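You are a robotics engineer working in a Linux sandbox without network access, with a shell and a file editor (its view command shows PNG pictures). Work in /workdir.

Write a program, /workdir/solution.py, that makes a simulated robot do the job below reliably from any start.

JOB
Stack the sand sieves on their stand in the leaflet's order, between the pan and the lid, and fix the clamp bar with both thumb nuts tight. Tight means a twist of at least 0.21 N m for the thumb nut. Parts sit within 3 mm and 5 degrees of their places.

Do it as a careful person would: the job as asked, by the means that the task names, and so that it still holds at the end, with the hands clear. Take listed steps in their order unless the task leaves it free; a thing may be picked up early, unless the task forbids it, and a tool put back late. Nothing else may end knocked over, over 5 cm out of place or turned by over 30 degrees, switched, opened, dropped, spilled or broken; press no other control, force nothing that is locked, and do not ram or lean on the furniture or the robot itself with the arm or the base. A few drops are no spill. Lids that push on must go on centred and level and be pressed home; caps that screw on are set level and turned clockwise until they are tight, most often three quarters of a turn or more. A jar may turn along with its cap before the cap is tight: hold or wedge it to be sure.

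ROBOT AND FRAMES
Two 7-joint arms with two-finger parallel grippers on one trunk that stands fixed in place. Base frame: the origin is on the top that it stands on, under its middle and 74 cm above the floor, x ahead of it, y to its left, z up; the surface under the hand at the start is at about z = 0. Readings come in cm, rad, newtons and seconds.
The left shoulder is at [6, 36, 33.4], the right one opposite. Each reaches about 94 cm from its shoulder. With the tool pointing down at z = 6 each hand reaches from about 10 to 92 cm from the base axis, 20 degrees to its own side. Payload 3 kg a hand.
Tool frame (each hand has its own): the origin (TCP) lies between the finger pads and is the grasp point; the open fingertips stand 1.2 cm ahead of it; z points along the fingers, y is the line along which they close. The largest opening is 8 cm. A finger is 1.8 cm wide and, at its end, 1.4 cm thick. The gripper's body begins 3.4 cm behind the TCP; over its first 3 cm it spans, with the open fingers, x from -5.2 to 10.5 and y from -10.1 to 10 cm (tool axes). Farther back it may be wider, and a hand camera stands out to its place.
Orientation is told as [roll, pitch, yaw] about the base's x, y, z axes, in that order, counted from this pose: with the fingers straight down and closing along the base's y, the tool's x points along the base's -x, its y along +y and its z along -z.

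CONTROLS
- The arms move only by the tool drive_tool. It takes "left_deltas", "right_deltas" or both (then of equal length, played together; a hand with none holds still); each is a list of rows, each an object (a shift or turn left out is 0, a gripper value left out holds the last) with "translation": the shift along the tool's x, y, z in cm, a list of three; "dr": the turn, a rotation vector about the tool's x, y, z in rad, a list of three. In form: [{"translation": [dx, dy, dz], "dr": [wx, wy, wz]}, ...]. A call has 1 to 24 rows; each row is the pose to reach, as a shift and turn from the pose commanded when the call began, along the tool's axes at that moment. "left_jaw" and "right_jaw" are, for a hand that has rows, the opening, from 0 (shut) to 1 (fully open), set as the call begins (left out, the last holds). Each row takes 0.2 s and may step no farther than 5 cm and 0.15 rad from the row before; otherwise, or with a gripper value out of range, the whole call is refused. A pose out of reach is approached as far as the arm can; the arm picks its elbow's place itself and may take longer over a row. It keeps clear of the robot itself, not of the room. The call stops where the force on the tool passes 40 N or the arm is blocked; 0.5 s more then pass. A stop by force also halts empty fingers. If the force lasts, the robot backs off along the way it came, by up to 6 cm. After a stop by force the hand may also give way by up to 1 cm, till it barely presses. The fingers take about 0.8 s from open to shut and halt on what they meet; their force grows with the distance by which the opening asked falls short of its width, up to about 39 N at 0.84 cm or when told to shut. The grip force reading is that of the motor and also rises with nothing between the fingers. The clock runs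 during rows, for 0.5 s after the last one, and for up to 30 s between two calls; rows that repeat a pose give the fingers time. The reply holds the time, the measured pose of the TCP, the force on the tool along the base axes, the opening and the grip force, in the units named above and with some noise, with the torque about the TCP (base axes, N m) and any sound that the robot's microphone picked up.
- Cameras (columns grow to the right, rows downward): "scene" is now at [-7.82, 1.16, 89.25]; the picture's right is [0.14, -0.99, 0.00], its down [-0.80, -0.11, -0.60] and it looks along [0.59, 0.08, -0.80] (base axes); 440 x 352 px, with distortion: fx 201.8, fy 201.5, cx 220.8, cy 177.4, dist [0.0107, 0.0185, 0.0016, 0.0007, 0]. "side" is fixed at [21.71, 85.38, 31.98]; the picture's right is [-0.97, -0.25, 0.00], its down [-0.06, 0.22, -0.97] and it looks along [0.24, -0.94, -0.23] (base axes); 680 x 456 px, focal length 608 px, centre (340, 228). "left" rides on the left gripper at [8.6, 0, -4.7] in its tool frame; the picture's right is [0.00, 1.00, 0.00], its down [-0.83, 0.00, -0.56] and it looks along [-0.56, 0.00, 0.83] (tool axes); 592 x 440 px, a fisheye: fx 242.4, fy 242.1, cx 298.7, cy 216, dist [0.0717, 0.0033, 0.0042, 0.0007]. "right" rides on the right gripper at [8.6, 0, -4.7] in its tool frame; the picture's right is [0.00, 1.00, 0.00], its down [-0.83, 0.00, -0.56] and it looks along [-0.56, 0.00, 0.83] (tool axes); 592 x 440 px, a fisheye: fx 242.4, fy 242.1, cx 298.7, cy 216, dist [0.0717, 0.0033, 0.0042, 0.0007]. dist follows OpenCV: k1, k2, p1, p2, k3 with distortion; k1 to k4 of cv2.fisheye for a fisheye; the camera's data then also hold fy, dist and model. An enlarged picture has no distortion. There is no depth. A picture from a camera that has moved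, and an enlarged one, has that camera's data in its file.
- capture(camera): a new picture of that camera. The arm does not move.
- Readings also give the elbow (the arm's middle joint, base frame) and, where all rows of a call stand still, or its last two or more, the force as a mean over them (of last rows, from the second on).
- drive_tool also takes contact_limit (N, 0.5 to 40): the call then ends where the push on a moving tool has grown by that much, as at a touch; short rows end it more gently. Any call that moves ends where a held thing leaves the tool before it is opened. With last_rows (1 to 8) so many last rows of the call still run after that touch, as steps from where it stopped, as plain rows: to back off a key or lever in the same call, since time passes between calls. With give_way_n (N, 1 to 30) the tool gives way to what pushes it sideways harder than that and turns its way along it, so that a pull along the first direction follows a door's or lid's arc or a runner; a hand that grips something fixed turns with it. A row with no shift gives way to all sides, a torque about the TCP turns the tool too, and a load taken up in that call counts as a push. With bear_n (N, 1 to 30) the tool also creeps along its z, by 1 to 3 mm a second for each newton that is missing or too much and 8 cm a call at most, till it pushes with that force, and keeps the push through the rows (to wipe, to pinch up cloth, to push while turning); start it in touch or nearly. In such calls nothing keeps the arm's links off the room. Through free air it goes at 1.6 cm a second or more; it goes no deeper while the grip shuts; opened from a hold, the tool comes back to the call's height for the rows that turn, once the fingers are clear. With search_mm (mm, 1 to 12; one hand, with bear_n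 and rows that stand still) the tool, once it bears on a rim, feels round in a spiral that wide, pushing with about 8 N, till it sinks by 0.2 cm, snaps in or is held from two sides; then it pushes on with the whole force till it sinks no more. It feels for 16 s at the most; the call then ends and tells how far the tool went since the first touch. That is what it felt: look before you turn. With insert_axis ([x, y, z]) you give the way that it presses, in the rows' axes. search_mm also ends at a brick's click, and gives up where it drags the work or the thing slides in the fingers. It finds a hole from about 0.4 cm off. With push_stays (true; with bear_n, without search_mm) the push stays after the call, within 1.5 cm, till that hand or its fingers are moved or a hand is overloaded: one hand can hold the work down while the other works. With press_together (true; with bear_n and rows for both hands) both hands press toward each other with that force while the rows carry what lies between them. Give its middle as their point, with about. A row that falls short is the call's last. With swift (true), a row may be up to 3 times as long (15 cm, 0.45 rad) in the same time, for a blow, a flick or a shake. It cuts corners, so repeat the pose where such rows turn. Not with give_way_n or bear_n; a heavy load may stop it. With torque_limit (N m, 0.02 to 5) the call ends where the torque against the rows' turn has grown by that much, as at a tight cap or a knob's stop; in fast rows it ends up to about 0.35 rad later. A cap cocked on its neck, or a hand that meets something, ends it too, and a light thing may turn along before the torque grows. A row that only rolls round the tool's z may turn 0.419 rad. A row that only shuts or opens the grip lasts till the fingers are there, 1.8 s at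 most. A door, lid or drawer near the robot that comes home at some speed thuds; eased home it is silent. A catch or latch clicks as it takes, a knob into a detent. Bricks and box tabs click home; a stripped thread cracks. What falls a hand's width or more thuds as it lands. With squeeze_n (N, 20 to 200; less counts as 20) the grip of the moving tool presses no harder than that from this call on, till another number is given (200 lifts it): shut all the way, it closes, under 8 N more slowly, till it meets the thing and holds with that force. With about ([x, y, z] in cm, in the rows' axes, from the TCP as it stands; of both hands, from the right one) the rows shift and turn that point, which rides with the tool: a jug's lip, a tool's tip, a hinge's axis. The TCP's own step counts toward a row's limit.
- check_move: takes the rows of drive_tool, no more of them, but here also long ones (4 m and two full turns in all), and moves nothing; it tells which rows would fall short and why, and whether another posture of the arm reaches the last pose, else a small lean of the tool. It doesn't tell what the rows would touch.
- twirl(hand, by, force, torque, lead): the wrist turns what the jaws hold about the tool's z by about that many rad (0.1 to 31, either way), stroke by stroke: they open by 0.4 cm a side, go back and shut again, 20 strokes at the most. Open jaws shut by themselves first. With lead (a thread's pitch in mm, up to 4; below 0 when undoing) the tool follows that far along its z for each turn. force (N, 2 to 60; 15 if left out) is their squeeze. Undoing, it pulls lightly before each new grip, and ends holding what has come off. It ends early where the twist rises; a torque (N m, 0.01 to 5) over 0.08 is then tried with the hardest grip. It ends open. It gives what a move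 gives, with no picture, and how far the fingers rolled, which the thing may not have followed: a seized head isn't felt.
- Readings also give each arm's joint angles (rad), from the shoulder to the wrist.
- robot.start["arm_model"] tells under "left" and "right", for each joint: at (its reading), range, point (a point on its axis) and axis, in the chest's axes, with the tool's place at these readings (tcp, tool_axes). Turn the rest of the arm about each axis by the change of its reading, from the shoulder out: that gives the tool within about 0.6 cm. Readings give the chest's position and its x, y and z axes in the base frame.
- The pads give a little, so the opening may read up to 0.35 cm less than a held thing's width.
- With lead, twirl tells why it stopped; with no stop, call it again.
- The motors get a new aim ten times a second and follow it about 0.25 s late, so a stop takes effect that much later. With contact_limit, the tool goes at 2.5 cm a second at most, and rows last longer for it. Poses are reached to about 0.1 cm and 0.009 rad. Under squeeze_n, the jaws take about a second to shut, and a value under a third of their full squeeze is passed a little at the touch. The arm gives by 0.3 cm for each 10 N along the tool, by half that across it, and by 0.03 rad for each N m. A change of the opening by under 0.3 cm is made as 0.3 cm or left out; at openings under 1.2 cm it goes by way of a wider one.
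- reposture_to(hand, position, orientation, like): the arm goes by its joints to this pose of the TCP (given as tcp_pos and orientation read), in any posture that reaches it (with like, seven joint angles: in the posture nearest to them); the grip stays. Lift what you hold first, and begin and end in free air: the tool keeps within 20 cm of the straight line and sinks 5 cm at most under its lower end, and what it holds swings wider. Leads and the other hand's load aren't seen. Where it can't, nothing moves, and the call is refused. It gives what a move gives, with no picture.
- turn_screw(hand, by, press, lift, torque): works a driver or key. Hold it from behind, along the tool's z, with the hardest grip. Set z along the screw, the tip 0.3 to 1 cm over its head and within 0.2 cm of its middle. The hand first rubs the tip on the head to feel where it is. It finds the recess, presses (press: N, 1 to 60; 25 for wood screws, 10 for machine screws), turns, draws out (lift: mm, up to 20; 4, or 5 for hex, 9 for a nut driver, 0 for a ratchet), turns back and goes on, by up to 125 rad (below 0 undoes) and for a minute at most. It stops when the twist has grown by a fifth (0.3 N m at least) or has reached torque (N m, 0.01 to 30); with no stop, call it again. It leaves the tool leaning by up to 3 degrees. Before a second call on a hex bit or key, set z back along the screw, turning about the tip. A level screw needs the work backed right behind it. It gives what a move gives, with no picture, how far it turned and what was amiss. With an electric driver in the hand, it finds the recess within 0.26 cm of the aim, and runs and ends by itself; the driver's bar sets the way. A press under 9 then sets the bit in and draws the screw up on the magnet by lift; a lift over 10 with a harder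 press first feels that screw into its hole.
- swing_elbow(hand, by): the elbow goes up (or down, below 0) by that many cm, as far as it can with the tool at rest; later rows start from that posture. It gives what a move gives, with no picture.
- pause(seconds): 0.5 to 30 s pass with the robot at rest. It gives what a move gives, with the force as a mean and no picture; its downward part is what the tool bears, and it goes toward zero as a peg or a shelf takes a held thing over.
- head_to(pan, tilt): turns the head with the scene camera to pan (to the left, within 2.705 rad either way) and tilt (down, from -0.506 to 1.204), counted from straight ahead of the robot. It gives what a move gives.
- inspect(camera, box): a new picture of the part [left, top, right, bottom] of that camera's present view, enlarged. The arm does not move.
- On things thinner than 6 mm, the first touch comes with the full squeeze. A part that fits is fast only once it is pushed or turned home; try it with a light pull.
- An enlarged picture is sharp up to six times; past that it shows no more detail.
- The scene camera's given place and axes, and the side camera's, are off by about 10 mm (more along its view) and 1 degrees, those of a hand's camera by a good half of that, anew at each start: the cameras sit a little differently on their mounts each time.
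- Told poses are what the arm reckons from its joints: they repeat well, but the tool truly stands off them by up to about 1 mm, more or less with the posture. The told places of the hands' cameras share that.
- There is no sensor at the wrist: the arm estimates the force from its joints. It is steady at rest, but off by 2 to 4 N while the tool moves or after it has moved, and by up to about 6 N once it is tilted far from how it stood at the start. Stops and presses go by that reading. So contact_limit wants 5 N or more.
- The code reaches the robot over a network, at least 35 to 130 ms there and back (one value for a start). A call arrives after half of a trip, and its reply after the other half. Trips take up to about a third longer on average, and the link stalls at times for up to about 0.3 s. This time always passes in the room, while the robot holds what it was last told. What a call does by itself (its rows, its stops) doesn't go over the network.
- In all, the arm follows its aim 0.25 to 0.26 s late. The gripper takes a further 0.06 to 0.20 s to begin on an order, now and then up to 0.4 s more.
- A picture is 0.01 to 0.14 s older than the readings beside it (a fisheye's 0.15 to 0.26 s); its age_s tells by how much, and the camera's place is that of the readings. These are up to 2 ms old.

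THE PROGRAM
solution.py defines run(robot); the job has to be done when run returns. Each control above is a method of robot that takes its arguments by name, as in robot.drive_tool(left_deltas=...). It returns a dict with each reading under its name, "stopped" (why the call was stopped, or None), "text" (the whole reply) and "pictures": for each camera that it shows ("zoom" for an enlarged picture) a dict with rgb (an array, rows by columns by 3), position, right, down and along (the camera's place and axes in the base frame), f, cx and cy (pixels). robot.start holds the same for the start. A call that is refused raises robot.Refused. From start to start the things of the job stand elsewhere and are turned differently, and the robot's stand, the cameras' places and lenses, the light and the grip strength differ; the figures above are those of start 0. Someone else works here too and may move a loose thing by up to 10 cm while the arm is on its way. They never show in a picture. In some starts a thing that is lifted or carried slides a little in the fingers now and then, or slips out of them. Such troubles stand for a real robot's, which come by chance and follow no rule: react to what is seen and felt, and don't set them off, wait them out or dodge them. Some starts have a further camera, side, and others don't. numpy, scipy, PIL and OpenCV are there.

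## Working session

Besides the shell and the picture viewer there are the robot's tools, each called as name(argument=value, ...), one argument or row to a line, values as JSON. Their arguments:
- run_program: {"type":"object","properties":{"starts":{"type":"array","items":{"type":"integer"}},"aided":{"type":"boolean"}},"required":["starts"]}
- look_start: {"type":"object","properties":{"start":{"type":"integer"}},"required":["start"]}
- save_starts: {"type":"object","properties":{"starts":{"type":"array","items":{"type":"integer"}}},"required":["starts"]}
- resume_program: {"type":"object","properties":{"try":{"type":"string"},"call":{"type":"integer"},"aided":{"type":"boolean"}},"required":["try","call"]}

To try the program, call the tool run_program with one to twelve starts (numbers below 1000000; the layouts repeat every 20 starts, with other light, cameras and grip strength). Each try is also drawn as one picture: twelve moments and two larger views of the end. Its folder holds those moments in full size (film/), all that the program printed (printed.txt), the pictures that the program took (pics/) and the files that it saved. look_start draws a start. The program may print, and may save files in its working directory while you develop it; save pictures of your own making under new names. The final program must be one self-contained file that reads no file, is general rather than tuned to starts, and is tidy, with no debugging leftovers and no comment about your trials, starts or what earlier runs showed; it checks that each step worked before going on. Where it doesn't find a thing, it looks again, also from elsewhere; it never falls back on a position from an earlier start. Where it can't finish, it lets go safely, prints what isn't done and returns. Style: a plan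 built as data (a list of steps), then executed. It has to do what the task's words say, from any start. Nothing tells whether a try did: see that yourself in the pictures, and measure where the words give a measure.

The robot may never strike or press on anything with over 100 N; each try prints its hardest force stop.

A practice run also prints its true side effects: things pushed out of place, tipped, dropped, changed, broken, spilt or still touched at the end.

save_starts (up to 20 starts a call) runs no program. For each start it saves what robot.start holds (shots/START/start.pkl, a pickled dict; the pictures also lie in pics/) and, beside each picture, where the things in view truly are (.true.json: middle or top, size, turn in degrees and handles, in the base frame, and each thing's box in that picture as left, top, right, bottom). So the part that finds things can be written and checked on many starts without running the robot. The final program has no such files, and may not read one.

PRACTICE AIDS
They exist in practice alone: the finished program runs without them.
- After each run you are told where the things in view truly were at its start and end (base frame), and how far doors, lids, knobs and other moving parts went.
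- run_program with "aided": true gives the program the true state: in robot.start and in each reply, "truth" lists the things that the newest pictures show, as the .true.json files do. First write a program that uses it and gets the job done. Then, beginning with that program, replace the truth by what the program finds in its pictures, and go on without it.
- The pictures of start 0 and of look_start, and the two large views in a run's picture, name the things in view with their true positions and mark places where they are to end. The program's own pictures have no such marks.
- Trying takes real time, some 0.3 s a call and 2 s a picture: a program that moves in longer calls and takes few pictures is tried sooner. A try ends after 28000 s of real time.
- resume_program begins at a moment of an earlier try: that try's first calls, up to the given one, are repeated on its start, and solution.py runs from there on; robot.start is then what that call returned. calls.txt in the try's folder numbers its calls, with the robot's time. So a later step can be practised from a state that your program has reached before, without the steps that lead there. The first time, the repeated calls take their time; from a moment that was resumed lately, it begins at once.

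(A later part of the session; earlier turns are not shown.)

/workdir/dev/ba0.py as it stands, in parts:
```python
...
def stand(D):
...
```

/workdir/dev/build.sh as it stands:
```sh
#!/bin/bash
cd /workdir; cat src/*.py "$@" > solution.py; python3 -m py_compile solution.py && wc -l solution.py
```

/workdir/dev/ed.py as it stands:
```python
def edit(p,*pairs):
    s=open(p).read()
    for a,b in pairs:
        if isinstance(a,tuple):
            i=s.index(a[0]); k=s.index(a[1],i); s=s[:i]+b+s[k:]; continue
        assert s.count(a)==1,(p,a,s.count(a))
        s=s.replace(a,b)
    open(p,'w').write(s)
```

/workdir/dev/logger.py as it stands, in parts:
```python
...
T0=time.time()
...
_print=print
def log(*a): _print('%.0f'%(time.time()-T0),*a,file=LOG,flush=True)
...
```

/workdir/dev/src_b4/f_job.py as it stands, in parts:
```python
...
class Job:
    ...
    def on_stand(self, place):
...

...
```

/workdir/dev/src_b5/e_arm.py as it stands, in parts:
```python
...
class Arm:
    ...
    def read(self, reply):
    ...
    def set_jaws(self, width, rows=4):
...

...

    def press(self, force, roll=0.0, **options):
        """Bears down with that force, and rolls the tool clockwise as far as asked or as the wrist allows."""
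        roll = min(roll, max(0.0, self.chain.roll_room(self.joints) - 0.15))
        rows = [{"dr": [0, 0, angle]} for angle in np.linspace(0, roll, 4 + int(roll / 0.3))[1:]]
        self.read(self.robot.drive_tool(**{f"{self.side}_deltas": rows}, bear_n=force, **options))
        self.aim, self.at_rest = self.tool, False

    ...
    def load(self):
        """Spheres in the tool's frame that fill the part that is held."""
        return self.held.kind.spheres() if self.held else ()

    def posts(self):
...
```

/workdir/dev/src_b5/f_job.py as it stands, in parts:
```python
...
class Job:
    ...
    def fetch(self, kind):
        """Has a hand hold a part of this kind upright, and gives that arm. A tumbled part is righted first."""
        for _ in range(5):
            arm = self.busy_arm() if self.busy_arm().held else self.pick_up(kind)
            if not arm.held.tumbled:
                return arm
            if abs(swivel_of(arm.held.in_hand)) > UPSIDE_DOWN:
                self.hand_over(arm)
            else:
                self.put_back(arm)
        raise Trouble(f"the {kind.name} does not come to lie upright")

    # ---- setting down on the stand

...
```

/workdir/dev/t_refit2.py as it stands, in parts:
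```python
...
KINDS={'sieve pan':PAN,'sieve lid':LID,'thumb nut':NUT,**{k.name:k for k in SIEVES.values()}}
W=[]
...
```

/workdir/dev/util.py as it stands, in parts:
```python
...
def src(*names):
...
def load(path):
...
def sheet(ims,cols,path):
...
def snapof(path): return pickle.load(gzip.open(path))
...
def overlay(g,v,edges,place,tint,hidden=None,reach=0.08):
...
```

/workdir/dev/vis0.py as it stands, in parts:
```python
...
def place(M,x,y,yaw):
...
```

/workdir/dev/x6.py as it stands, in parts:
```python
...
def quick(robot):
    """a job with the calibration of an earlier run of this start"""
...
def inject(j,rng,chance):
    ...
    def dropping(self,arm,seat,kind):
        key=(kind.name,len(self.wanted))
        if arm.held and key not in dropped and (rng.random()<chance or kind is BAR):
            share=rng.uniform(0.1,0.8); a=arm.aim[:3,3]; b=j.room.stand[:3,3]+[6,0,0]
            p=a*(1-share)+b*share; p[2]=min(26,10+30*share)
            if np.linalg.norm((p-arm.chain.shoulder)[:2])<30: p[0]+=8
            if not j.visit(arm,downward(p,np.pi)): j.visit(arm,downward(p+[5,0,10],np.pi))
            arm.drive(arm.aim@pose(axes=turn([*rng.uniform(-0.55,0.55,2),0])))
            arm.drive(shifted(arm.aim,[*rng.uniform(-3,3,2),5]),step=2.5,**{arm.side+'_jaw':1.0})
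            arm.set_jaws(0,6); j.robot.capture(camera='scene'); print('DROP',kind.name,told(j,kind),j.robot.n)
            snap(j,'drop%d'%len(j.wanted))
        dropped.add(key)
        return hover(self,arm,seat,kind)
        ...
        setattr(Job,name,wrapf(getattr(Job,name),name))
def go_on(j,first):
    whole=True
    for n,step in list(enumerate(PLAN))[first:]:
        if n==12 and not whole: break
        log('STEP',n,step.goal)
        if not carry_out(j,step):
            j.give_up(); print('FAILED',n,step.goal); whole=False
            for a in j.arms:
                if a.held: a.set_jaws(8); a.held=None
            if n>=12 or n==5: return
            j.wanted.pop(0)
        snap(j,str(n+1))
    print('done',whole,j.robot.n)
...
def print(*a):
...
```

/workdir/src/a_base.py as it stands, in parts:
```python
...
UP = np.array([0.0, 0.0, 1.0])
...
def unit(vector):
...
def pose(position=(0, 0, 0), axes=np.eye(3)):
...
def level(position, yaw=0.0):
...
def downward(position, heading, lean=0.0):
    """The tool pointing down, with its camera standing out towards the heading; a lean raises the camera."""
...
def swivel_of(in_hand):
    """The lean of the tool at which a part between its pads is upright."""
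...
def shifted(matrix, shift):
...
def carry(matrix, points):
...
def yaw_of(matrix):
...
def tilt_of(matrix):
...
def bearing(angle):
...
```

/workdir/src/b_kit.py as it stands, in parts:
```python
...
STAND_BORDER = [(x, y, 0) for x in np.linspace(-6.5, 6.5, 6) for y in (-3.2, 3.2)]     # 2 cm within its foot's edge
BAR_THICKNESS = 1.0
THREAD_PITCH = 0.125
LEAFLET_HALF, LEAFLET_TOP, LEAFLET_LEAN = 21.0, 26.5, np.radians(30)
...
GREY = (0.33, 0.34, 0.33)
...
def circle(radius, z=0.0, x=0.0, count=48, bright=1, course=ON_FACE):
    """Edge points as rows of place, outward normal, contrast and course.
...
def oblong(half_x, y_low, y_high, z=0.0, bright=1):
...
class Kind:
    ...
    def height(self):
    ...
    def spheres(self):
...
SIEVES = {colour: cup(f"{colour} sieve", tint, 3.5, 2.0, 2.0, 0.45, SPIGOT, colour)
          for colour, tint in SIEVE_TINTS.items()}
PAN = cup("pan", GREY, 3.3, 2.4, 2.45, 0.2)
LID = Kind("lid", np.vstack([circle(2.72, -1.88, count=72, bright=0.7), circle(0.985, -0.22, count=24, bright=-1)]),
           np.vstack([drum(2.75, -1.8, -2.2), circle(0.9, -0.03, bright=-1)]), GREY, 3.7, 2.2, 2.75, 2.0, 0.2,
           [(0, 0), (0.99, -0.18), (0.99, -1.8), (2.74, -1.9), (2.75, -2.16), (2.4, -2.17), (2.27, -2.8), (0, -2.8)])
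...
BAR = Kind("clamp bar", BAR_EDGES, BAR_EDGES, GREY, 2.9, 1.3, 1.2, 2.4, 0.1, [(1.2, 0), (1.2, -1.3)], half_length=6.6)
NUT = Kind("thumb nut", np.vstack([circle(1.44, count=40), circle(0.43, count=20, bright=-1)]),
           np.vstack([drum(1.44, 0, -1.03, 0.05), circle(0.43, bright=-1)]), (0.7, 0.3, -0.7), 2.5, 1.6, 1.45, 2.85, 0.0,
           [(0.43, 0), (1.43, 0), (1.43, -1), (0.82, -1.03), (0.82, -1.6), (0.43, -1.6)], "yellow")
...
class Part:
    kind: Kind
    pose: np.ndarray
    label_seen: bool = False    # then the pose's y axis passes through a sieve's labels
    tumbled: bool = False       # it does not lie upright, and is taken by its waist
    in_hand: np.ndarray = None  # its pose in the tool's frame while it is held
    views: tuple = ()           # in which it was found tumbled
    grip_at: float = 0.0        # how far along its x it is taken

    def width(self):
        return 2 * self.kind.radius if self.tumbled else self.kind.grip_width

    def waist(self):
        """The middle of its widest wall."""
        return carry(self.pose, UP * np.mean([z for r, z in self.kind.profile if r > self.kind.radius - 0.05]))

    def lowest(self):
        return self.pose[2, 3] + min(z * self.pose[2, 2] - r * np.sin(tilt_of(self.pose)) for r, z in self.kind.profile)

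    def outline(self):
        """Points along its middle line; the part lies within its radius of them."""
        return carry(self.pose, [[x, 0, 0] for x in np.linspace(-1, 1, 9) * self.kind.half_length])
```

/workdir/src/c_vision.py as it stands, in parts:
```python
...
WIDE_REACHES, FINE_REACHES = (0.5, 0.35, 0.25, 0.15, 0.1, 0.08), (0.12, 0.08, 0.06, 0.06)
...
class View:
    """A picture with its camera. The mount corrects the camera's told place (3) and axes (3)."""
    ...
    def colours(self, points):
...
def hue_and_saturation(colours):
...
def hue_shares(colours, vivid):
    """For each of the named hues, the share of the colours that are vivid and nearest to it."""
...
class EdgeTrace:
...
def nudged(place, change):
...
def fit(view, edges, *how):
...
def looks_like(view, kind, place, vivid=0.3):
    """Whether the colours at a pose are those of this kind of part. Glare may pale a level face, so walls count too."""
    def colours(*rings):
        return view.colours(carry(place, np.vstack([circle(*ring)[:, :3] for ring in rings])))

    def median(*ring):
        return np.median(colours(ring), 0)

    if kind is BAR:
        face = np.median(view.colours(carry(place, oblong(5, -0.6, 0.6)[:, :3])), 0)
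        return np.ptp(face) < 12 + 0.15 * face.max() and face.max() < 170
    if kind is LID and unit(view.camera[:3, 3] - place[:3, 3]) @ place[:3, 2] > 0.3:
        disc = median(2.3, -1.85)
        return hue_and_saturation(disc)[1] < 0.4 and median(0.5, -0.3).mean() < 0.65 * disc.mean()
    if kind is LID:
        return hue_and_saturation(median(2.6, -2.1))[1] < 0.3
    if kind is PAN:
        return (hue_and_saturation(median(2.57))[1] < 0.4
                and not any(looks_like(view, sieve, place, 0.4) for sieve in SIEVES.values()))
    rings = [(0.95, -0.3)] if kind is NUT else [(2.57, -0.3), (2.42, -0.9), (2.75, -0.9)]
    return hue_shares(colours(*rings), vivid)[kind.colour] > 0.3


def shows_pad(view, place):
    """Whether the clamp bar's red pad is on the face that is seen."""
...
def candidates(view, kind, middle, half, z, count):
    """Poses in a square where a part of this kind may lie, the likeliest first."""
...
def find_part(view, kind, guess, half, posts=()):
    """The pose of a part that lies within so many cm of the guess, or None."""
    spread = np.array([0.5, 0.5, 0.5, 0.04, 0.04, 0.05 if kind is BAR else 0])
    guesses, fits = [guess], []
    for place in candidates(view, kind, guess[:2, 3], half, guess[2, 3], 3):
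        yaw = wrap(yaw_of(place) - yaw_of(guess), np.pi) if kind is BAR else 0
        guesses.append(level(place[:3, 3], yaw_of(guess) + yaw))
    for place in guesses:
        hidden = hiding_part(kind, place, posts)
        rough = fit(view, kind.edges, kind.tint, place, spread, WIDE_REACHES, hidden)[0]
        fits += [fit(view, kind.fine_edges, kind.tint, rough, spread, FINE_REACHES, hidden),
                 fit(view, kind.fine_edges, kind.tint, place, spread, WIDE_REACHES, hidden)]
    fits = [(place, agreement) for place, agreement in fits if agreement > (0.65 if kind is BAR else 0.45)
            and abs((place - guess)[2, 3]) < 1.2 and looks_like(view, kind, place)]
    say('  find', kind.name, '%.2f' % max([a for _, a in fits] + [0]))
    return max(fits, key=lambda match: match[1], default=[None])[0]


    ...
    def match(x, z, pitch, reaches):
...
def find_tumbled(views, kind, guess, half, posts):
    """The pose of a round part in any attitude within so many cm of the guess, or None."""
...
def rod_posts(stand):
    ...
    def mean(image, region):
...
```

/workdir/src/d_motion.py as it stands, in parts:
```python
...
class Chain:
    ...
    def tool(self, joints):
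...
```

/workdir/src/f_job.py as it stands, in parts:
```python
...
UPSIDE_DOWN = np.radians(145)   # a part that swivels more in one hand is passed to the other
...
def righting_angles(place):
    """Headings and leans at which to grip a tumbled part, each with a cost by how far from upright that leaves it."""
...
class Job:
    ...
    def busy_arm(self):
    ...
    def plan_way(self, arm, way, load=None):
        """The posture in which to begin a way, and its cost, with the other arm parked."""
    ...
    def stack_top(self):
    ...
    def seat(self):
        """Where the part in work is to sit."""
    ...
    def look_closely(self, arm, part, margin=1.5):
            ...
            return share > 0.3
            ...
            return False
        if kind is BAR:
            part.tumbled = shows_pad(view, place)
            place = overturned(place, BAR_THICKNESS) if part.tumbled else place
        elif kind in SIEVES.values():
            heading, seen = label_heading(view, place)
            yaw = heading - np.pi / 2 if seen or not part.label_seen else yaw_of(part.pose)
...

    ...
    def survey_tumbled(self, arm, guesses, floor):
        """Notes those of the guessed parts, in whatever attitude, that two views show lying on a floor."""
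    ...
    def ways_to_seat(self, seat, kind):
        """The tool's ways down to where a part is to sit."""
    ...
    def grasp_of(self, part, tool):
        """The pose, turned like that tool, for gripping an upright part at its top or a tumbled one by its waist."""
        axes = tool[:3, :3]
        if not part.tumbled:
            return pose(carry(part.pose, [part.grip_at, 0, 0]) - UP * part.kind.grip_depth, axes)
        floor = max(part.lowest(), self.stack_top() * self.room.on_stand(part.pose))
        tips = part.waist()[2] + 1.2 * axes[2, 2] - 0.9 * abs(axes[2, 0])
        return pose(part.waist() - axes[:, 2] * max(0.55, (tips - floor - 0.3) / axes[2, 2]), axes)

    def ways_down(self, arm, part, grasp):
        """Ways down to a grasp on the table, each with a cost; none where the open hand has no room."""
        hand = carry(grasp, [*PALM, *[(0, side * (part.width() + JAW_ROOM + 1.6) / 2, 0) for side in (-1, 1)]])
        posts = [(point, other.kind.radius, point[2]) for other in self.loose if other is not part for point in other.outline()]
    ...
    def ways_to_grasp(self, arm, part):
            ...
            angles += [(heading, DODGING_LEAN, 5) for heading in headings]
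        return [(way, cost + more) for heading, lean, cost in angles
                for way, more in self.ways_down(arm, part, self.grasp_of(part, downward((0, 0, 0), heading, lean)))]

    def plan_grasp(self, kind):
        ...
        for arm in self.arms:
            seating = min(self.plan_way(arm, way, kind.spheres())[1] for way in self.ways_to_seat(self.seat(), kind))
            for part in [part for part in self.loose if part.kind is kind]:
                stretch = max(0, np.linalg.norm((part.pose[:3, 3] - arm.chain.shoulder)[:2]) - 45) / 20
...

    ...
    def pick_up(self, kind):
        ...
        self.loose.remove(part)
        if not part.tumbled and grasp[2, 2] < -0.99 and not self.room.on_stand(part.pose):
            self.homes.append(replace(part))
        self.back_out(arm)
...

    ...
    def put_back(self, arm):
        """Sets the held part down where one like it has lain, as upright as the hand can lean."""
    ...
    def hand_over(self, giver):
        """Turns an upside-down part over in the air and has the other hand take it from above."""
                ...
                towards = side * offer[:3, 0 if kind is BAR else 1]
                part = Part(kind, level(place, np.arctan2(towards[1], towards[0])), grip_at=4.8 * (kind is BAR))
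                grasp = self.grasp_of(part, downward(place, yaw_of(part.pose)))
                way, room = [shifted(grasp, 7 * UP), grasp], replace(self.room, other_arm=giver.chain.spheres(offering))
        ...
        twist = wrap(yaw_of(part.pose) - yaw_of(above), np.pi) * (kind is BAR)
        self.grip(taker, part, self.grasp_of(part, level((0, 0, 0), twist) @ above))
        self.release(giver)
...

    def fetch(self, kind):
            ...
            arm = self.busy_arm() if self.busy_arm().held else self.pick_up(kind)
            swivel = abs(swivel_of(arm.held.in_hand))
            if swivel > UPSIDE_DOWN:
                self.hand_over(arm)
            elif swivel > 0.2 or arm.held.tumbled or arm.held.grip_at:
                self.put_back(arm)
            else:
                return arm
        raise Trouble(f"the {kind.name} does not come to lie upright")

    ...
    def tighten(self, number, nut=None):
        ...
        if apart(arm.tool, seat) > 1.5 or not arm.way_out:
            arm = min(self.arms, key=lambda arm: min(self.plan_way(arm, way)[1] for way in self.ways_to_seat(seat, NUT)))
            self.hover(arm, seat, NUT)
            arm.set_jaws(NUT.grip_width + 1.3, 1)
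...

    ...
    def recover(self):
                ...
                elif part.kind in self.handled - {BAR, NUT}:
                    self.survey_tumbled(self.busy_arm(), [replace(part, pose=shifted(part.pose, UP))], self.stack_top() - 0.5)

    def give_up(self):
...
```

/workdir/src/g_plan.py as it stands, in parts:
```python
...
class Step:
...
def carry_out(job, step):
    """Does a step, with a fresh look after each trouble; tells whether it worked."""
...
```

```bash
cd /workdir/dev; cp -r ../src src_b6; cat > t_pan.py <<'E'
from util import *
import re,os
from multiprocessing import Pool
g=src(); globals().update(g); cv2.setNumThreads(1)
def hits(run,rx):
    L=open(run+'/log.txt').read().split('\n')
    pics=sorted((p for p in glob.glob(run+'/pics/*.png') if not os.path.basename(p).startswith('000_')),key=lambda p:int(os.path.basename(p).split('_')[0]))
    k=-1
    for l in L:
        if re.match(r'\d+ \d+ (inspect|capture) ',l) and 'REFUSED' not in l: k+=1
        m=re.search(rx,l)
        if m and k<len(pics): yield pics[k],m
def one(a):
    pic,name=a; K=PAN if name=='pan' else SIEVES[name.split()[0]]
    v=View(load(pic)); ray=v.camera[:3,:3]@[*((v.size/2-v.centre)/v.focal),1]; c=v.camera[:3,3]
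    guess=level(c+ray*(K.lying_top-c[2])/ray[2])
    g['looks_like']=lambda *a:True
    p=find_part(v,K,guess,1.5)
    if p is None or abs(p[2,3]-K.lying_top)>1.1: return None
    def sh(rings,vivid):
        col=v.colours(carry(p,np.vstack([circle(*r)[:,:3] for r in rings]))); s=hue_shares(col,vivid)
        return s[K.colour] if K.colour else max(s.values())
    return name,pic,sh([(2.57,-0.3),(2.42,-0.9),(2.75,-0.9)],0.4),sh([(2.35,0)],0.4),sh([(2.57,0),(2.35,0)],0.4),np.median(hue_and_saturation(v.colours(carry(p,circle(2.57)[:,:3])))[1])
if __name__=='__main__':
    A=[]
    for run in sorted(glob.glob('/workdir/runs/03[1256]_*')):
        A+=[(p,m.group(1)) for p,m in hits(run,r'find (pan) 0\.\d')]
        if '/032' in run or '/031' in run: A+=[(p,m.group(1)) for p,m in hits(run,r'find (\w+ sieve) 0\.[4-9]')]
    with Pool(2) as P: R=[r for r in P.map(one,A,8) if r]
    for name in sorted({r[0] for r in R}):
        a=np.array([r[2:] for r in R if r[0]==name]); print(name,len(a))
        for k in range(4): print('   ',np.sort(a[:,k])[::-1 if name=='pan' else 1][:10])
E
time OMP_NUM_THREADS=1 python3 t_pan.py
```

```text
blue sieve 26
    [0.16 0.61 0.77 0.78 0.81 0.82 0.83 0.84 0.85 0.85]
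    [0.23 0.35 0.35 0.38 0.4  0.4  0.4  0.4  0.44 0.44]
    [0.55 0.58 0.6  0.61 0.62 0.65 0.68 0.68 0.69 0.69]
    [0.28 0.29 0.37 0.47 0.49 0.53 0.54 0.66 0.67 0.67]
green sieve 31
    [0.35 0.53 0.54 0.58 0.58 0.65 0.66 0.67 0.67 0.68]
    [0.06 0.23 0.29 0.29 0.31 0.38 0.44 0.46 0.46 0.46]
    [0.26 0.3  0.3  0.38 0.4  0.41 0.43 0.44 0.44 0.49]
    [0.3  0.3  0.35 0.35 0.35 0.37 0.37 0.37 0.37 0.38]
pan 108
    [0.26 0.14 0.09 0.08 0.06 0.03 0.02 0.01 0.01 0.01]
    [0.02 0.   0.   0.   0.   0.   0.   0.   0.   0.  ]
    [0.01 0.   0.   0.   0.   0.   0.   0.   0.   0.  ]
    [0.2  0.18 0.18 0.17 0.17 0.17 0.17 0.17 0.16 0.16]
purple sieve 40
    [0.4  0.4  0.66 0.67 0.68 0.71 0.72 0.74 0.76 0.76]
    [0.   0.   0.02 0.02 0.21 0.21 0.21 0.23 0.23 0.27]
    [0.3  0.3  0.31 0.33 0.46 0.5  0.5  0.51 0.56 0.6 ]
    [0.32 0.33 0.34 0.36 0.42 0.42 0.42 0.43 0.46 0.46]
red sieve 33
    [0.78 0.8  0.81 0.83 0.83 0.89 0.9  0.92 0.92 0.93]
    [0.4  0.54 0.58 0.58 0.62 0.62 0.65 0.65 0.65 0.65]
    [0.61 0.65 0.67 0.68 0.7  0.73 0.77 0.79 0.82 0.82]
    [0.44 0.46 0.52 0.55 0.66 0.66 0.67 0.67 0.68 0.68]
yellow sieve 30
    [0.92 0.94 0.94 0.94 0.94 0.94 0.94 0.95 0.95 0.95]
    [0.6  0.62 0.65 0.65 0.67 0.67 0.67 0.67 0.69 0.69]
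    [0.8  0.81 0.82 0.82 0.82 0.83 0.83 0.83 0.83 0.84]
    [0.61 0.61 0.63 0.64 0.67 0.69 0.7  0.74 0.76 0.76]
real	0m29.899s
user	0m52.549s
sys	0m1.315s
```

```bash
cd /workdir/dev; cat > e1.py <<'E'
from ed import edit
edit('/workdir/src/c_vision.py',
("""    if kind is LID and unit(view.camera[:3, 3] - place[:3, 3]) @ place[:3, 2] > 0.3:
""","""    facing = unit(view.camera[:3, 3] - place[:3, 3]) @ place[:3, 2]
    if kind is LID and facing > 0.3:
"""),
("""        return (hue_and_saturation(median(2.57))[1] < 0.4
                and not any(looks_like(view, sieve, place, 0.4) for sieve in SIEVES.values()))
""","""        end = -kind.height() * (facing < 0)     # its outer wall mirrors the table
        return max(hue_shares(colours((2.57, end), (2.35, end)), 0.4).values()) < 0.2
"""),
("""    fits = [(place, agreement) for place, agreement in fits if agreement > (0.65 if kind is BAR else 0.45)
            and abs((place - guess)[2, 3]) < 1.2 and looks_like(view, kind, place)]
""","""    least = 0.65 if kind is BAR and half > 1 else 0.45
    fits = [(place, agreement) for place, agreement in fits
            if agreement > least and abs((place - guess)[2, 3]) < 1.2 and looks_like(view, kind, place)]
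"""))
edit('/workdir/src/b_kit.py',
("""    grip_at: float = 0.0        # how far along its x it is taken
""",""),
("BAR_THICKNESS = 1.0\n","BAR_THICKNESS, BAR_END_GRIP = 1.0, 4.8\n"))
edit('/workdir/src/e_arm.py',
("""        return self.held.kind.spheres() if self.held else ()
""","""        return np.add(self.held.kind.spheres(), [self.held.in_hand[0, 3], 0, 0, 0]) if self.held else ()
"""),
("""    def press(self, force""","""    def holds_squarely(self):
        \"\"\"Whether the held part is upright and gripped in its middle, as for setting it on the stand.\"\"\"
        part = self.held
        return not part.tumbled and abs(swivel_of(part.in_hand)) < 0.2 and abs(part.in_hand[0, 3]) < BAR_END_GRIP / 2

    def press(self, force"""))
edit('/workdir/src/f_job.py',
("""        \"\"\"The pose, turned like that tool, for gripping an upright part at its top or a tumbled one by its waist.\"\"\"
        axes = tool[:3, :3]
        if not part.tumbled:
            return pose(carry(part.pose, [part.grip_at, 0, 0]) - UP * part.kind.grip_depth, axes)
""","""        \"\"\"The pose, turned like that tool, for gripping an upright part at its top or a tumbled one by its waist.

        The bar is gripped in its middle or at an end, whichever is nearest to the tool.
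        \"\"\"
        axes = tool[:3, :3]
        if part.kind is BAR:
            along = carry(np.linalg.inv(part.pose), tool[:3, 3])[0]
            part = replace(part, pose=part.pose @ pose([BAR_END_GRIP * round(along / BAR_END_GRIP), 0, 0]))
        if not part.tumbled:
            return pose(part.pose[:3, 3] - UP * part.kind.grip_depth, axes)
"""),
("""        if kind is BAR:
            angles = [(yaw, 0, 0), (yaw + np.pi, 0, 0)]
        elif part.tumbled:
            angles = righting_angles(part.pose)
""","""        spots = [(0, 0)]
        if kind is BAR:
            angles = [(yaw, 0, 0), (yaw + np.pi, 0, 0)]
            spots = [(0, 0)] * (not part.tumbled) + [(-BAR_END_GRIP, 5), (BAR_END_GRIP, 5)]
        elif part.tumbled:
            angles = righting_angles(part.pose)
"""),
("""        return [(way, cost + more) for heading, lean, cost in angles
                for way, more in self.ways_down(arm, part, self.grasp_of(part, downward((0, 0, 0), heading, lean)))]
""","""        grasps = [(self.grasp_of(part, downward(carry(part.pose, [x, 0, 0]), heading, lean)), cost + more)
                  for (heading, lean, cost), (x, more) in product(angles, spots)]
        return [(way, cost + more) for grasp, cost in grasps for way, more in self.ways_down(arm, part, grasp)]

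    def seating_cost(self, arm, seat, kind):
        return min(self.plan_way(arm, way, kind.spheres())[1] for way in self.ways_to_seat(seat, kind))
"""),
("""            seating = min(self.plan_way(arm, way, kind.spheres())[1] for way in self.ways_to_seat(self.seat(), kind))
""","""            seating = self.seating_cost(arm, self.seat(), kind)
"""),
("""        if not part.tumbled and grasp[2, 2] < -0.99 and not self.room.on_stand(part.pose):
""","""        if arm.holds_squarely() and not self.room.on_stand(part.pose):
"""),
("""                part = Part(kind, level(place, np.arctan2(towards[1], towards[0])), grip_at=4.8 * (kind is BAR))
""","""                part = Part(kind, level(place, np.arctan2(towards[1], towards[0])))
"""),
("""            swivel = abs(swivel_of(arm.held.in_hand))
            if swivel > UPSIDE_DOWN:
                self.hand_over(arm)
            elif swivel > 0.2 or arm.held.tumbled or arm.held.grip_at:
                self.put_back(arm)
            else:
                return arm
""","""            if abs(swivel_of(arm.held.in_hand)) > UPSIDE_DOWN:
                self.hand_over(arm)
            elif arm.holds_squarely() and np.isfinite(self.seating_cost(arm, self.seat(), kind)):
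                return arm
            else:
                self.put_back(arm)
"""),
("""            arm = min(self.arms, key=lambda arm: min(self.plan_way(arm, way)[1] for way in self.ways_to_seat(seat, NUT)))
""","""            arm = min(self.arms, key=lambda arm: self.seating_cost(arm, seat, NUT))
"""),
("""                    self.survey_tumbled(self.busy_arm(), [replace(part, pose=shifted(part.pose, UP))], self.stack_top() - 0.5)
""","""                    floor = self.seat()[2, 3] - part.kind.height()
                    self.survey_tumbled(self.busy_arm(), [replace(part, pose=shifted(part.pose, UP))], floor)
"""))
E
python3 e1.py; cat t_refit2.py | cut -c1-200; cat t_plan.py | cut -c1-200
```

```text
from util import *
from multiprocessing import Pool
from itertools import combinations
g=src(); globals().update({k:v for k,v in g.items() if not k.startswith('__')})
KINDS={'sieve pan':PAN,'sieve lid':LID,'thumb nut':NUT,**{k.name:k for k in SIEVES.values()}}
W=[]
for f in sorted(glob.glob('/workdir/runs/034_*/drops.pkl.gz')):
    d=snapof(f); G={}
    for s in d['shots']:
        if s['name'] in KINDS: G.setdefault((s['name'],round(s['truth'][0]['centre'][0])),[]).append(s)
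    for ss in G.values():
        tilt=ss[0]['truth'][0]['tilt']
        P=[p for p in combinations(ss,2) if np.linalg.norm(np.subtract(p[0]['pic']['position'],p[1]['pic']['position']))>8]
        W+=[(f.split('/')[3][9:],p,d['stand']) for p in P[:3 if tilt>80 else 1 if tilt<5 else 0]]
def one(i):
    cv2.setNumThreads(1); run,ss,stand=W[i]; t=ss[0]['truth'][0]; K=KINDS[t['name']]; V=[View(s['pic'],s['mount']) for s in ss[:3]]; posts=rod_posts(stand); t0=time.time()
    out=[]; g['say']=lambda *a:out.append(a[3])
    def err(p): return 'none' if p is None else '%.2f/%.0f'%(np.linalg.norm(carry(p,-UP*K.height()/2)-t['centre']),np.degrees(tilt_of(p))-t['tilt'])
    p=find_tumbled(V[:2],K,level(np.array(t['centre'])+[0.7,-0.6,K.height()/2]),2,posts)
    return run,t['name'],t['tilt'],err(p),*out
if __name__=='__main__':
    for r in Pool(2).imap(one,range(len(W))): print(*r,end=' | ',flush=True)
import sys; sys.path.insert(0,'dev')
from util import *
G=src(); globals().update(G)
def truth(s):
    T={}
    for f in glob.glob(f'shots/{s}/pics/*.true.json'):
        for t in json.load(open(f))['things']: T[(t['name'],tuple(t['centre']))]=t
    return list(T.values())
class Fake:
    class Refused(Exception): pass
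def make(s):
    r=Fake(); r.start=pickle.load(open(f'shots/{s}/start.pkl','rb')); j=Job(r); T=truth(s); N={t['name']:t for t in T}
    j.worst=99
    def patch(a):
        def swing(q,target=None):
            path=np.linspace(a.joints,q,15); c,rr=a.chain.spheres(path); j.worst=min(j.worst,(c[...,1]-rr).min()-j.room.right+WALL_MARGIN)
            a.joints=q; a.tool=a.aim=a.chain.tool(q); a.parked=False
        def glide(t,l=0):
            P=a.chain.postures(t); a.joints=P[np.linalg.norm(P-a.joints,axis=1).argmin()]; a.tool=a.aim=t
        a.swing=swing; a.glide=glide
    for a in j.arms: patch(a)
    j.truth=T
    j.true_stand=level(N['sieve stand']['centre'][:2]+[0],np.radians(N['sieve stand']['yaw']))
    j.true_leaflet=level(N['sieve leaflet']['centre'][:2]+[0],np.radians(N['sieve leaflet']['yaw']+90))@pose([-9.65,0,0])
    return j
KINDS={'sieve pan':PAN,'sieve lid':LID,'clamp bar':BAR,'thumb nut':NUT,**{k.name:k for k in SIEVES.values()}}
if __name__=='__main__':
  for s in map(int,sys.argv[1:]):
    t0=time.time(); j=make(s); j.clear_hands(); out=[]
    out.append('leaf'+''.join(str(int(j.visit(j.right,downward((40,y,36),np.pi)@pose(axes=turn([0,-0.6,0]))))) for y in(-6,-22,10)))
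    j.room.leaflet=j.true_leaflet; out.append('st%d'%j.visit(j.right,downward((38,-4,33),np.pi)))
    j.room.stand,j.room.floor=j.true_stand,TRAVEL_FLOOR; middle=j.true_stand[:3,3]
    j.stud_sides=(1,-1) if carry(np.linalg.inv(j.true_stand),j.right.chain.shoulder)[0]>0 else (-1,1)
    for arm in j.arms:
        inward=np.arctan2(*(arm.chain.shoulder-middle)[1::-1])
        out.append('cal'+''.join(str(int(j.visit(arm,downward(middle+turn(UP*inward)@[n,-a*arm.sign,z],inward+np.radians(h)*arm.sign)))) for h,n,a,z in CALIBRATION_VIEWS))
        out.append('look'+''.join(str(int(j.visit(arm,downward((x,y*arm.sign,28),np.radians(h)*arm.sign)))) for x,y,h in LOOKOUTS))
    for t in j.truth:
        K=KINDS.get(t['name'])
        if K: j.loose.append(Part(K,level(t['centre'][:2]+[K.lying_top],np.radians(t['yaw'])),K in SIEVES.values()))
    while j.wanted:
        K=j.wanted[0]
        try:
            arm,part,q,way=j.plan_grasp(K); j.follow(arm,q,way); j.back_out(arm); j.loose.remove(part)
            arm.held=part; part.in_hand=np.linalg.inv(way[-1])@part.pose; j.hover(arm,j.seat(),K); arm.held=None
            out.append(K.name[:3]+arm.side[0].upper()+('%.1f'%arm.chain.roll_room(arm.joints) if K is NUT else ''))
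        except Trouble as e: out.append('!!'+str(e)); arm.held=None
        j.wanted.pop(0)
        if K is not NUT: j.stack.append(K)
    print(s,'walls %.0f %.0f %.0f'%(j.room.right,j.room.left,j.room.front),*out,'wallgap %.1f'%j.worst,'%.0fs'%(time.time()-t0),flush=True)
```

```bash
cd /workdir/dev; python3 - <<'E'
from ed import edit
edit('/workdir/src/f_job.py',
("self.grasp_of(part, level((0, 0, 0), twist) @ above))","self.grasp_of(part, nudged(above, [0, 0, 0, 0, 0, twist])))"))
E
cd /workdir; (OMP_NUM_THREADS=1 python3 dev/t_plan.py 0 2 4 6 8 10 12 14 16 18 > /tmp/p1.txt 2>&1 &  OMP_NUM_THREADS=1 python3 dev/t_plan.py 1 3 5 7 9 11 13 15 17 19 > /tmp/p2.txt 2>&1; wait); cat /tmp/p1.txt /tmp/p2.txt | cut -c1-190
```

```text
0 walls -61 60 68 leaf111 st1 cal111111 look11111 cal111111 look11111 panR bluL greL yelL purL redL lidR claR thuR2.6 thuR2.5 wallgap 4.3 41s
2 walls -61 60 62 leaf111 st1 cal111111 look11111 cal111111 look11111 panR bluL greL yelL purL redL lidR claR thuR3.0 thuR3.4 wallgap 4.3 38s
4 walls -66 56 72 leaf111 st1 cal111111 look11111 cal111111 look11111 panR bluL greL yelL purL redL lidR claR thuR2.9 thuR2.8 wallgap 5.1 36s
6 walls -62 61 64 leaf111 st1 cal111111 look11111 cal111111 look11111 panR bluL greL yelL purL redL lidR claR thuR3.4 thuR2.6 wallgap 4.7 38s
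8 walls -56 66 62 leaf111 st1 cal111111 look11111 cal111111 look11111 panR bluL greL yelL purL redL lidR claR thuL3.4 thuR2.8 wallgap 3.3 35s
10 walls -62 60 60 leaf111 st1 cal111111 look11111 cal111111 look11111 panR bluL greL yelL purL redL lidR claR thuR3.1 thuR2.6 wallgap 3.9 41s
12 walls -62 59 72 leaf111 st1 cal111111 look11111 cal111111 look11111 panR bluL greL yelL purL redL lidR claR thuR3.3 thuR3.1 wallgap 4.8 34s
14 walls -56 66 72 leaf111 st1 cal111111 look11111 cal111111 look11111 panR bluL greL yelL purL redL lidR claR thuR3.2 thuR3.4 wallgap 3.3 35s
16 walls -68 54 70 leaf111 st1 cal111111 look11101 cal111111 look11111 panR bluL greL yelL purL redL lidR claR thuR3.1 thuR2.9 wallgap 6.9 36s
18 walls -62 61 72 leaf111 st1 cal111111 look11111 cal111111 look11111 panR bluL greL yelL purL redL lidR claR thuR3.5 thuR3.9 wallgap 4.7 33s
1 walls -70 50 66 leaf111 st1 cal101111 look11101 cal111111 look11111 panR bluL greL yelL purL redL lidR claR thuL4.3 thuR2.5 wallgap 5.0 43s
3 walls -56 66 65 leaf111 st1 cal111111 look11111 cal111111 look11101 panR bluL greL yelL purL redL lidR claR thuR2.7 thuR3.1 wallgap 3.9 42s
5 walls -67 57 71 leaf111 st1 cal111111 look11111 cal111111 look11111 panR bluL greL yelL purL redL lidR claR thuR3.0 thuR2.8 wallgap 5.4 35s
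7 walls -53 70 70 leaf111 st1 cal111111 look11111 cal101111 look11101 panR bluL greL yelL purL redL lidR claR thuR4.4 thuR3.8 wallgap 5.6 34s
9 walls -72 51 68 leaf111 st1 cal111111 look11101 cal111111 look11111 panR bluL greL yelL purL redL lidR claR thuR3.0 thuR2.9 wallgap 9.3 35s
11 walls -63 61 70 leaf111 st1 cal111111 look11111 cal111111 look11111 panR bluL greL yelL purL redL lidR claR thuR2.5 thuR2.5 wallgap 4.6 37s
13 walls -65 56 66 leaf111 st1 cal101111 look11111 cal111111 look11111 panR bluL greL yelL purL redL lidR claR thuL2.8 thuR2.4 wallgap 4.8 39s
15 walls -62 64 72 leaf111 st1 cal111111 look11111 cal111111 look11111 panR bluL greL yelL purL redL lidR claR thuR2.6 thuR2.6 wallgap 4.8 36s
17 walls -66 57 72 leaf111 st1 cal111111 look11111 cal111111 look11111 panR bluL greL yelL purL redL lidR claR thuR3.1 thuR2.9 wallgap 5.0 35s
19 walls -58 64 60 leaf111 st1 cal111111 look11111 cal101111 look11111 panR bluL greL yelL purL redL lidR claR thuL3.4 thuR2.7 wallgap 4.0 38s
```

```bash
cd /workdir/dev; OMP_NUM_THREADS=1 timeout 570 python3 t_refit2.py
```

```text
0 sieve pan 90 none 0.88 | 0 sieve pan 90 0.07/0 0.71 | 0 sieve pan 90 0.10/-1 0.80 | 0 thumb nut 0 none 0.38 | 10 yellow sieve 180 0.04/-0 0.64 | 10 yellow sieve 180 0.09/-1 0.65 | 10 yellow sieve 180 0.11/-1 0.63 | 10 purple sieve 180 0.09/-0 0.73 | 10 sieve lid 136 0.20/0 0.88 | 10 thumb nut 180 0.26/-1 0.80 | 11 yellow sieve 0 0.18/0 0.93 | 11 blue sieve 0 0.06/1 0.92 | 12 thumb nut 90 0.20/-0 0.59 | 12 thumb nut 90 0.22/-1 0.63 | 12 thumb nut 47 0.21/-1 0.73 | 14 sieve pan 180 0.04/-1 0.90 | 14 purple sieve 3 0.10/-1 0.87 | 14 red sieve 90 0.19/-0 0.68 | 14 thumb nut 90 0.04/-0 0.76 | 14 thumb nut 90 0.03/0 0.75 | 15 sieve lid 136 0.10/0 0.82 | 15 sieve lid 136 0.16/2 0.72 | 15 sieve lid 136 0.17/-2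 0.74 | 15 thumb nut 180 0.29/-2 0.89 | 6 purple sieve 0 0.20/2 0.61 | 6 sieve lid 136 0.15/-1 0.80 | 8 yellow sieve 0 0.06/0 0.93 | 8 purple sieve 180 0.09/-0 0.61 | 8 thumb nut 90 0.17/0 0.81 | 8 thumb nut 90 0.07/-1 0.79 | 8 thumb nut 90 0.37/0 0.70 | 
```

```bash
cd /workdir/dev; cat > t_pan2.py <<'E'
from t_refit2 import *
def two(i):
    cv2.setNumThreads(1); run,ss,stand=W[i]; t=ss[0]['truth'][0]; K=KINDS[t['name']]; V=[View(s['pic'],s['mount']) for s in ss[:3]]; posts=rod_posts(stand)
    g['looks_like']=lambda *a:True
    p=find_tumbled(V[:2],PAN,level(np.array(t['centre'])+[0.7,-0.6,K.height()/2]),2,posts)
    if p is None: return run,t['name'],t['tilt'],None
    out=[]
    for v in V:
        facing=unit(v.camera[:3,3]-p[:3,3])@p[:3,2]; end=-2.4*(facing<0)
        col=v.colours(carry(p,np.vstack([circle(r,end)[:,:3] for r in(2.57,2.35)])))
        out.append('f%.2f:%.2f'%(facing,max(hue_shares(col,0.4).values())))
    return run,t['name'],t['tilt'],*out
if __name__=='__main__':
    I=[i for i,w in enumerate(W) if w[1][0]['name'] not in('thumb nut','sieve lid')]
    for r in Pool(2).imap(two,I): print(*r,end=' | ',flush=True)
E
OMP_NUM_THREADS=1 timeout 570 python3 t_pan2.py
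```

```text
0 sieve pan 90 f0.18:0.39 f-0.34:0.81 | 0 sieve pan 90 f0.17:0.44 f0.16:0.08 | 0 sieve pan 90 f-0.33:0.83 f0.17:0.08 | 10 yellow sieve 180 f-0.88:1.00 f-0.99:0.84 | 10 yellow sieve 180 f-0.89:0.96 f-0.92:0.80 | 10 yellow sieve 180 f0.99:0.78 f0.94:0.68 | 10 purple sieve 180 f-0.97:0.61 f-0.94:0.83 | 11 yellow sieve 0 f0.89:0.85 f0.99:0.89 | 11 blue sieve 0 f0.91:0.67 f0.92:0.67 | 14 sieve pan 180 f-0.79:0.00 f-0.79:0.00 | 14 purple sieve 3 f0.93:0.68 f0.95:0.70 | 14 red sieve 90 f0.15:1.00 f-0.43:0.90 | 6 purple sieve 0 f-0.89:0.83 f-0.90:0.70 | 8 yellow sieve 0 f0.95:0.86 f0.93:0.52 | 8 purple sieve 180 f-0.97:0.65 f-0.92:0.86 | 
```

```bash
cd /workdir/dev; python3 - <<'E'
from ed import edit
edit('/workdir/src/c_vision.py',
("""    if kind is PAN:
        end = -kind.height() * (facing < 0)     # its outer wall mirrors the table
        return max(hue_shares(colours((2.57, end), (2.35, end)), 0.4).values()) < 0.2
""","""    if kind is PAN and facing > 0.6:
        return max(hue_shares(colours((2.57,), (2.35,)), 0.4).values()) < 0.2
    if kind is PAN:
        return hue_and_saturation(median(2.57))[1] < 0.4
"""))
E
cat > t_c1.py <<'E'
from t_pan import *
out=[]; g['say']=lambda *a:out.append(a)
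d=snapof('/workdir/runs/036_start1/snap_drop10.pkl.gz'); m=d['arms'][1][0]
for pic,_ in hits('/workdir/runs/036_start1','not between the fingers'):
    v=View(load(pic),m); print(pic,find_part(v,PAN,level([42.78,-12.37,2.4]),0.8) is not None,out[-1])
d=snapof(sorted(glob.glob('/workdir/runs/036_start6/snap_12*'))[0]); m=d['arms'][1][0]
for pic,_ in hits('/workdir/runs/036_start6','bar is not between the fingers'):
    v=View(load(pic),m); p=find_part(v,BAR,level([43.7,-18.3,2.1],np.radians(133)),0.8); print(pic,None if p is None else (p[:3,3],shows_pad(v,p)),out[-1])
E
python3 t_c1.py;  OMP_NUM_THREADS=1 timeout 570 python3 t_refit2.py | tr '|' '\n' | grep -E 'pan|none'
```

```text
/workdir/runs/036_start1/pics/229_zoom.png True ('  find', 'pan', '0.96')
/workdir/runs/036_start1/pics/315_zoom.png True ('  find', 'pan', '0.95')
/workdir/runs/036_start1/pics/398_zoom.png True ('  find', 'pan', '0.93')
/workdir/runs/036_start6/pics/652_zoom.png None ('  find', 'clamp bar', '0.00')
/workdir/runs/036_start6/pics/709_zoom.png None ('  find', 'clamp bar', '0.00')
/workdir/runs/036_start6/pics/752_zoom.png None ('  find', 'clamp bar', '0.00')
/workdir/runs/036_start6/pics/797_zoom.png None ('  find', 'clamp bar', '0.00')
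/workdir/runs/036_start6/pics/840_zoom.png None ('  find', 'clamp bar', '0.00')
/workdir/runs/036_start6/pics/880_zoom.png None ('  find', 'clamp bar', '0.00')
0 sieve pan 90 0.09/-0 0.88 
 0 sieve pan 90 0.07/0 0.71 
 0 sieve pan 90 0.10/-1 0.80 
 0 thumb nut 0 none 0.38 
 14 sieve pan 180 0.04/-1 0.90 
```

```bash
cd /workdir/dev; grep -B14 -m1 'bar is not between' ../runs/036_start6/log.txt | cut -c1-200 | grep -E 'SAY|drive'; cat > t_c1.py <<'E'
from t_pan import *
out=[]; g['say']=lambda *a:out.append(a)
d=snapof(sorted(glob.glob('/workdir/runs/036_start6/snap_12*'))[0]); m=d['arms'][1][0]
ims=[]
for pic,_ in list(hits('/workdir/runs/036_start6','bar is not between the fingers'))[:3]:
    v=View(load(pic),m); gs=level([43.7,-18.3,2.1],np.radians(133))
    spread=np.array([0.5,0.5,0.5,0.04,0.04,0.05])
    for gs in [gs]+candidates(v,BAR,gs[:2,3],0.8,2.1,1):
        p,a=fit(v,BAR.edges,GREY,gs,spread,WIDE_REACHES); p,a=fit(v,BAR.edges,GREY,p,spread,FINE_REACHES); print(p[:3,3],np.degrees(yaw_of(p)),np.degrees(tilt_of(p)),a,looks_like(v,BAR,p))
    ims.append(overlay(g,v,BAR.edges,p,GREY))
sheet(ims,3,'/workdir/view/m.png')
E
python3 t_c1.py
```

```text
1605 SAY   find thumb nut 0.76
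1607 SAY   find thumb nut 0.79
1612 588 drive_tool {'right_deltas': ([0, 0, 0], [0], 1), 'right_jaw': 0.52} -> t905.5 p[43.66, -18.37, 10.51] o[-0.002, 0.002, 2.325] q[ 0.87  0.11 -0.41  2.68  0.11  0.37 -1.97] F[-0.6, -3.3, 3.3] T
1615 SAY   find clamp bar 0.80
1616 592 drive_tool {'right_deltas': ([0.05, -0.03, 0.0], [-0.001, 0.021, 0.0], 1)} -> t908.0 p[43.7, -18.34, 10.5] o[0.0, 0.022, 2.327] q[ 0.88  0.11 -0.42  2.68  0.06  0.36 -1.92] F[0.9, -3.1, 3.1] 
1619 593 drive_tool {'right_deltas': ([-0.17, -0.01, 7.95], [0.0, 0.0, 0.0], 3), 'contact_limit': 10} -> t911.8 p[43.7, -18.34, 2.5] o[-0.002, 0.023, 2.325] q[ 0.73  0.38 -0.2   2.62  0.36  0.15 -2.14
1622 SAY   find clamp bar 0.00
[ 43.7  -18.36   1.93] 133.44862167629682 0.7511633189562211 0.6637931034482759 False
[ 44.4  -18.49   2.12] 137.2200513411773 0.45602508839557937 0.3448275862068966 False
[ 43.7 -18.3   2.1] 133.0 0.0 0.0 True
[ 43.7 -18.3   2.1] 133.0 0.0 0.0 True
```

View /workdir/view/m.png

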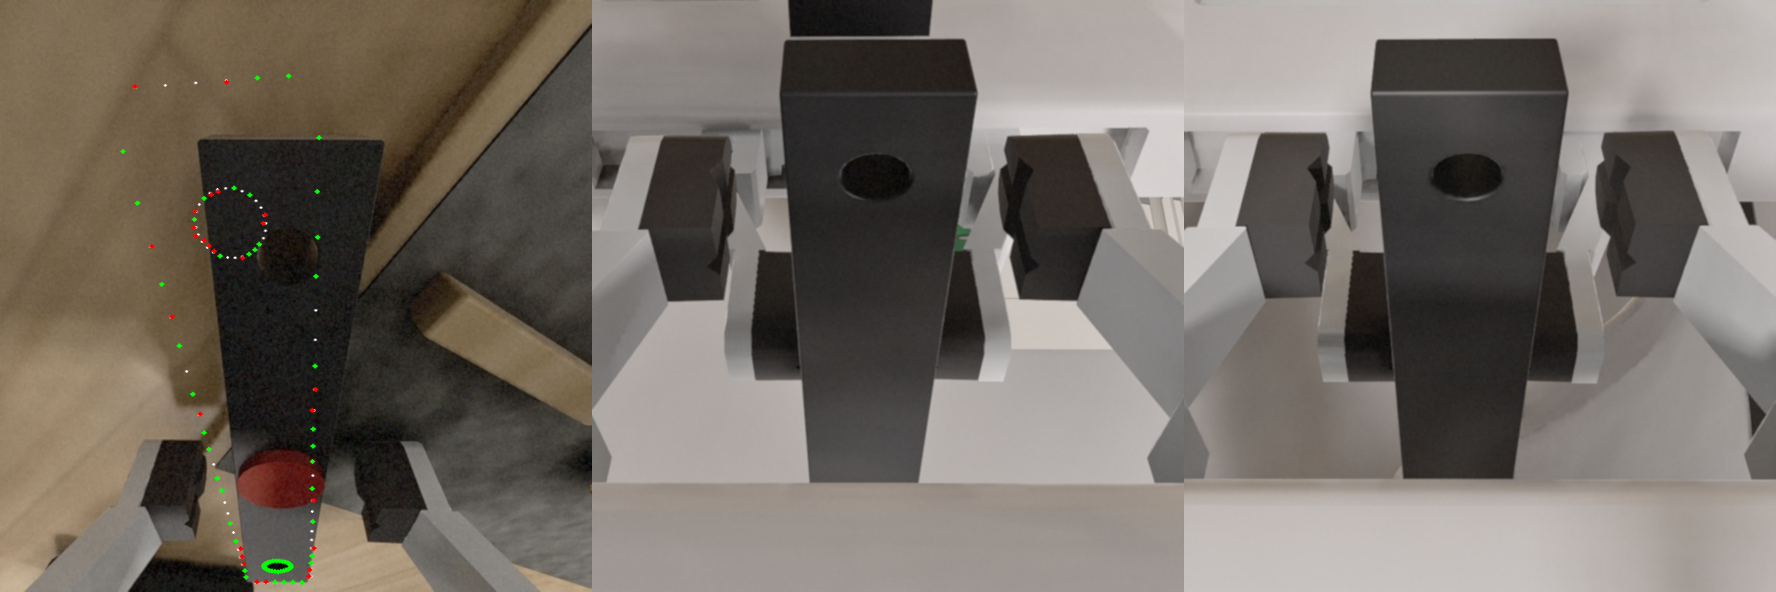

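```bash
cd /workdir/dev; python3 - <<'E'
from ed import edit
edit('/workdir/src/c_vision.py',
("""        face = np.median(view.colours(carry(place, oblong(5, -0.6, 0.6)[:, :3])), 0)
        return np.ptp(face) < 12 + 0.15 * face.max() and face.max() < 170
""","""        face = view.colours(carry(place, oblong(5, -0.6, 0.6)[:, :3]))
        return np.mean((np.ptp(face, axis=1) < 12 + 0.15 * face.max(1)) & (face.max(1) < 170)) > 0.5
"""))
edit('/workdir/src/f_job.py',
("""        spots = [(0, 0)]
""","""        spots = [(0, 0)]        # how far behind its middle, and at what cost
"""),
("""            spots = [(0, 0)] * (not part.tumbled) + [(-BAR_END_GRIP, 5), (BAR_END_GRIP, 5)]
""","""            spots = [(BAR_END_GRIP, 5)] + ([] if part.tumbled else spots)
"""),
("""        grasps = [(self.grasp_of(part, downward(carry(part.pose, [x, 0, 0]), heading, lean)), cost + more)
                  for (heading, lean, cost), (x, more) in product(angles, spots)]
""","""        grasps = [(self.grasp_of(part, downward(part.pose[:3, 3] - behind * bearing(heading), heading, lean)), cost + more)
                  for (heading, lean, cost), (behind, more) in product(angles, spots)]
"""))
E
python3 t_c1.py | head -1; cat > t_bar.py <<'E'
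from t_pan import *
def two(pic):
    v=View(load(pic)); ray=v.camera[:3,:3]@[*((v.size/2-v.centre)/v.focal),1]; c=v.camera[:3,3]
    if c[2]<20: return None
    guess=level(c+ray*(2.9-c[2])/ray[2]); g['looks_like']=lambda *a:True
    p=find_part(v,BAR,guess,1.5)
    if p is None: return None
    face=v.colours(carry(p,oblong(5,-.6,.6)[:,:3])); return np.mean((np.ptp(face,axis=1)<12+0.15*face.max(1))&(face.max(1)<170))
if __name__=='__main__':
    A=[p for run in sorted(glob.glob('/workdir/runs/03[1256]_*')) for p,m in list(hits(run,r'find clamp bar 0\.[6-9]'))[:2]]
    with Pool(2) as P: R=[r for r in P.map(two,A,4) if r is not None]
    print(len(R),np.sort(R)[:12])
E
OMP_NUM_THREADS=1 python3 t_bar.py
```

```text
[ 43.7  -18.36   1.93] 133.44862167629682 0.7511633189562211 0.6637931034482759 True
40 [1. 1. 1. 1. 1. 1. 1. 1. 1. 1. 1. 1.]
```

```bash
cd /workdir/dev; python3 - <<'E'
s=open('x6.py').read()
s=s[:s.index('def go_on')].replace("key=(kind.name,len(self.wanted))","key=ROUND[0]")
s+='''
ROUND=[0]
def run(robot):
    j=quick(robot); rng=np.random.default_rng(7+int(abs(robot.start['left_tcp_pos'][0]*100)))
    inject(j,rng,1); j.stack=j.wanted[:7]; j.wanted=j.wanted[7:]; res=[]
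    for n,k in enumerate([BAR,BAR,BAR,NUT,NUT]):
        ROUND[0]=n
        if k is NUT and j.wanted[0] is BAR: j.stack.append(j.wanted.pop(0))
        if k is BAR and False in res: continue
        if n==4: j.wanted.pop(0)
        log('STEP',n,k.name)
        ok=carry_out(j,Step(k.name,Job.bring)); res.append(ok); print('RESULT',k.name,ok)
        j.give_up(); j.loose.clear()
        for a in j.arms:
            if a.held: a.set_jaws(8); a.held=None
    print('done',res)
ATTEMPTS=4
def print(*a):
    log('PRINT',*a)
    if time.time()-T0>2400 and 'Trouble' in a[0]: raise SystemExit('out of time')
    if a[0] in('FAILED','done'): _print(*a)
'''
open('x7.py','w').write(s)
E
cd ..; dev/build.sh dev/logger.py dev/x7.py
```

```text
1959 solution.py
```

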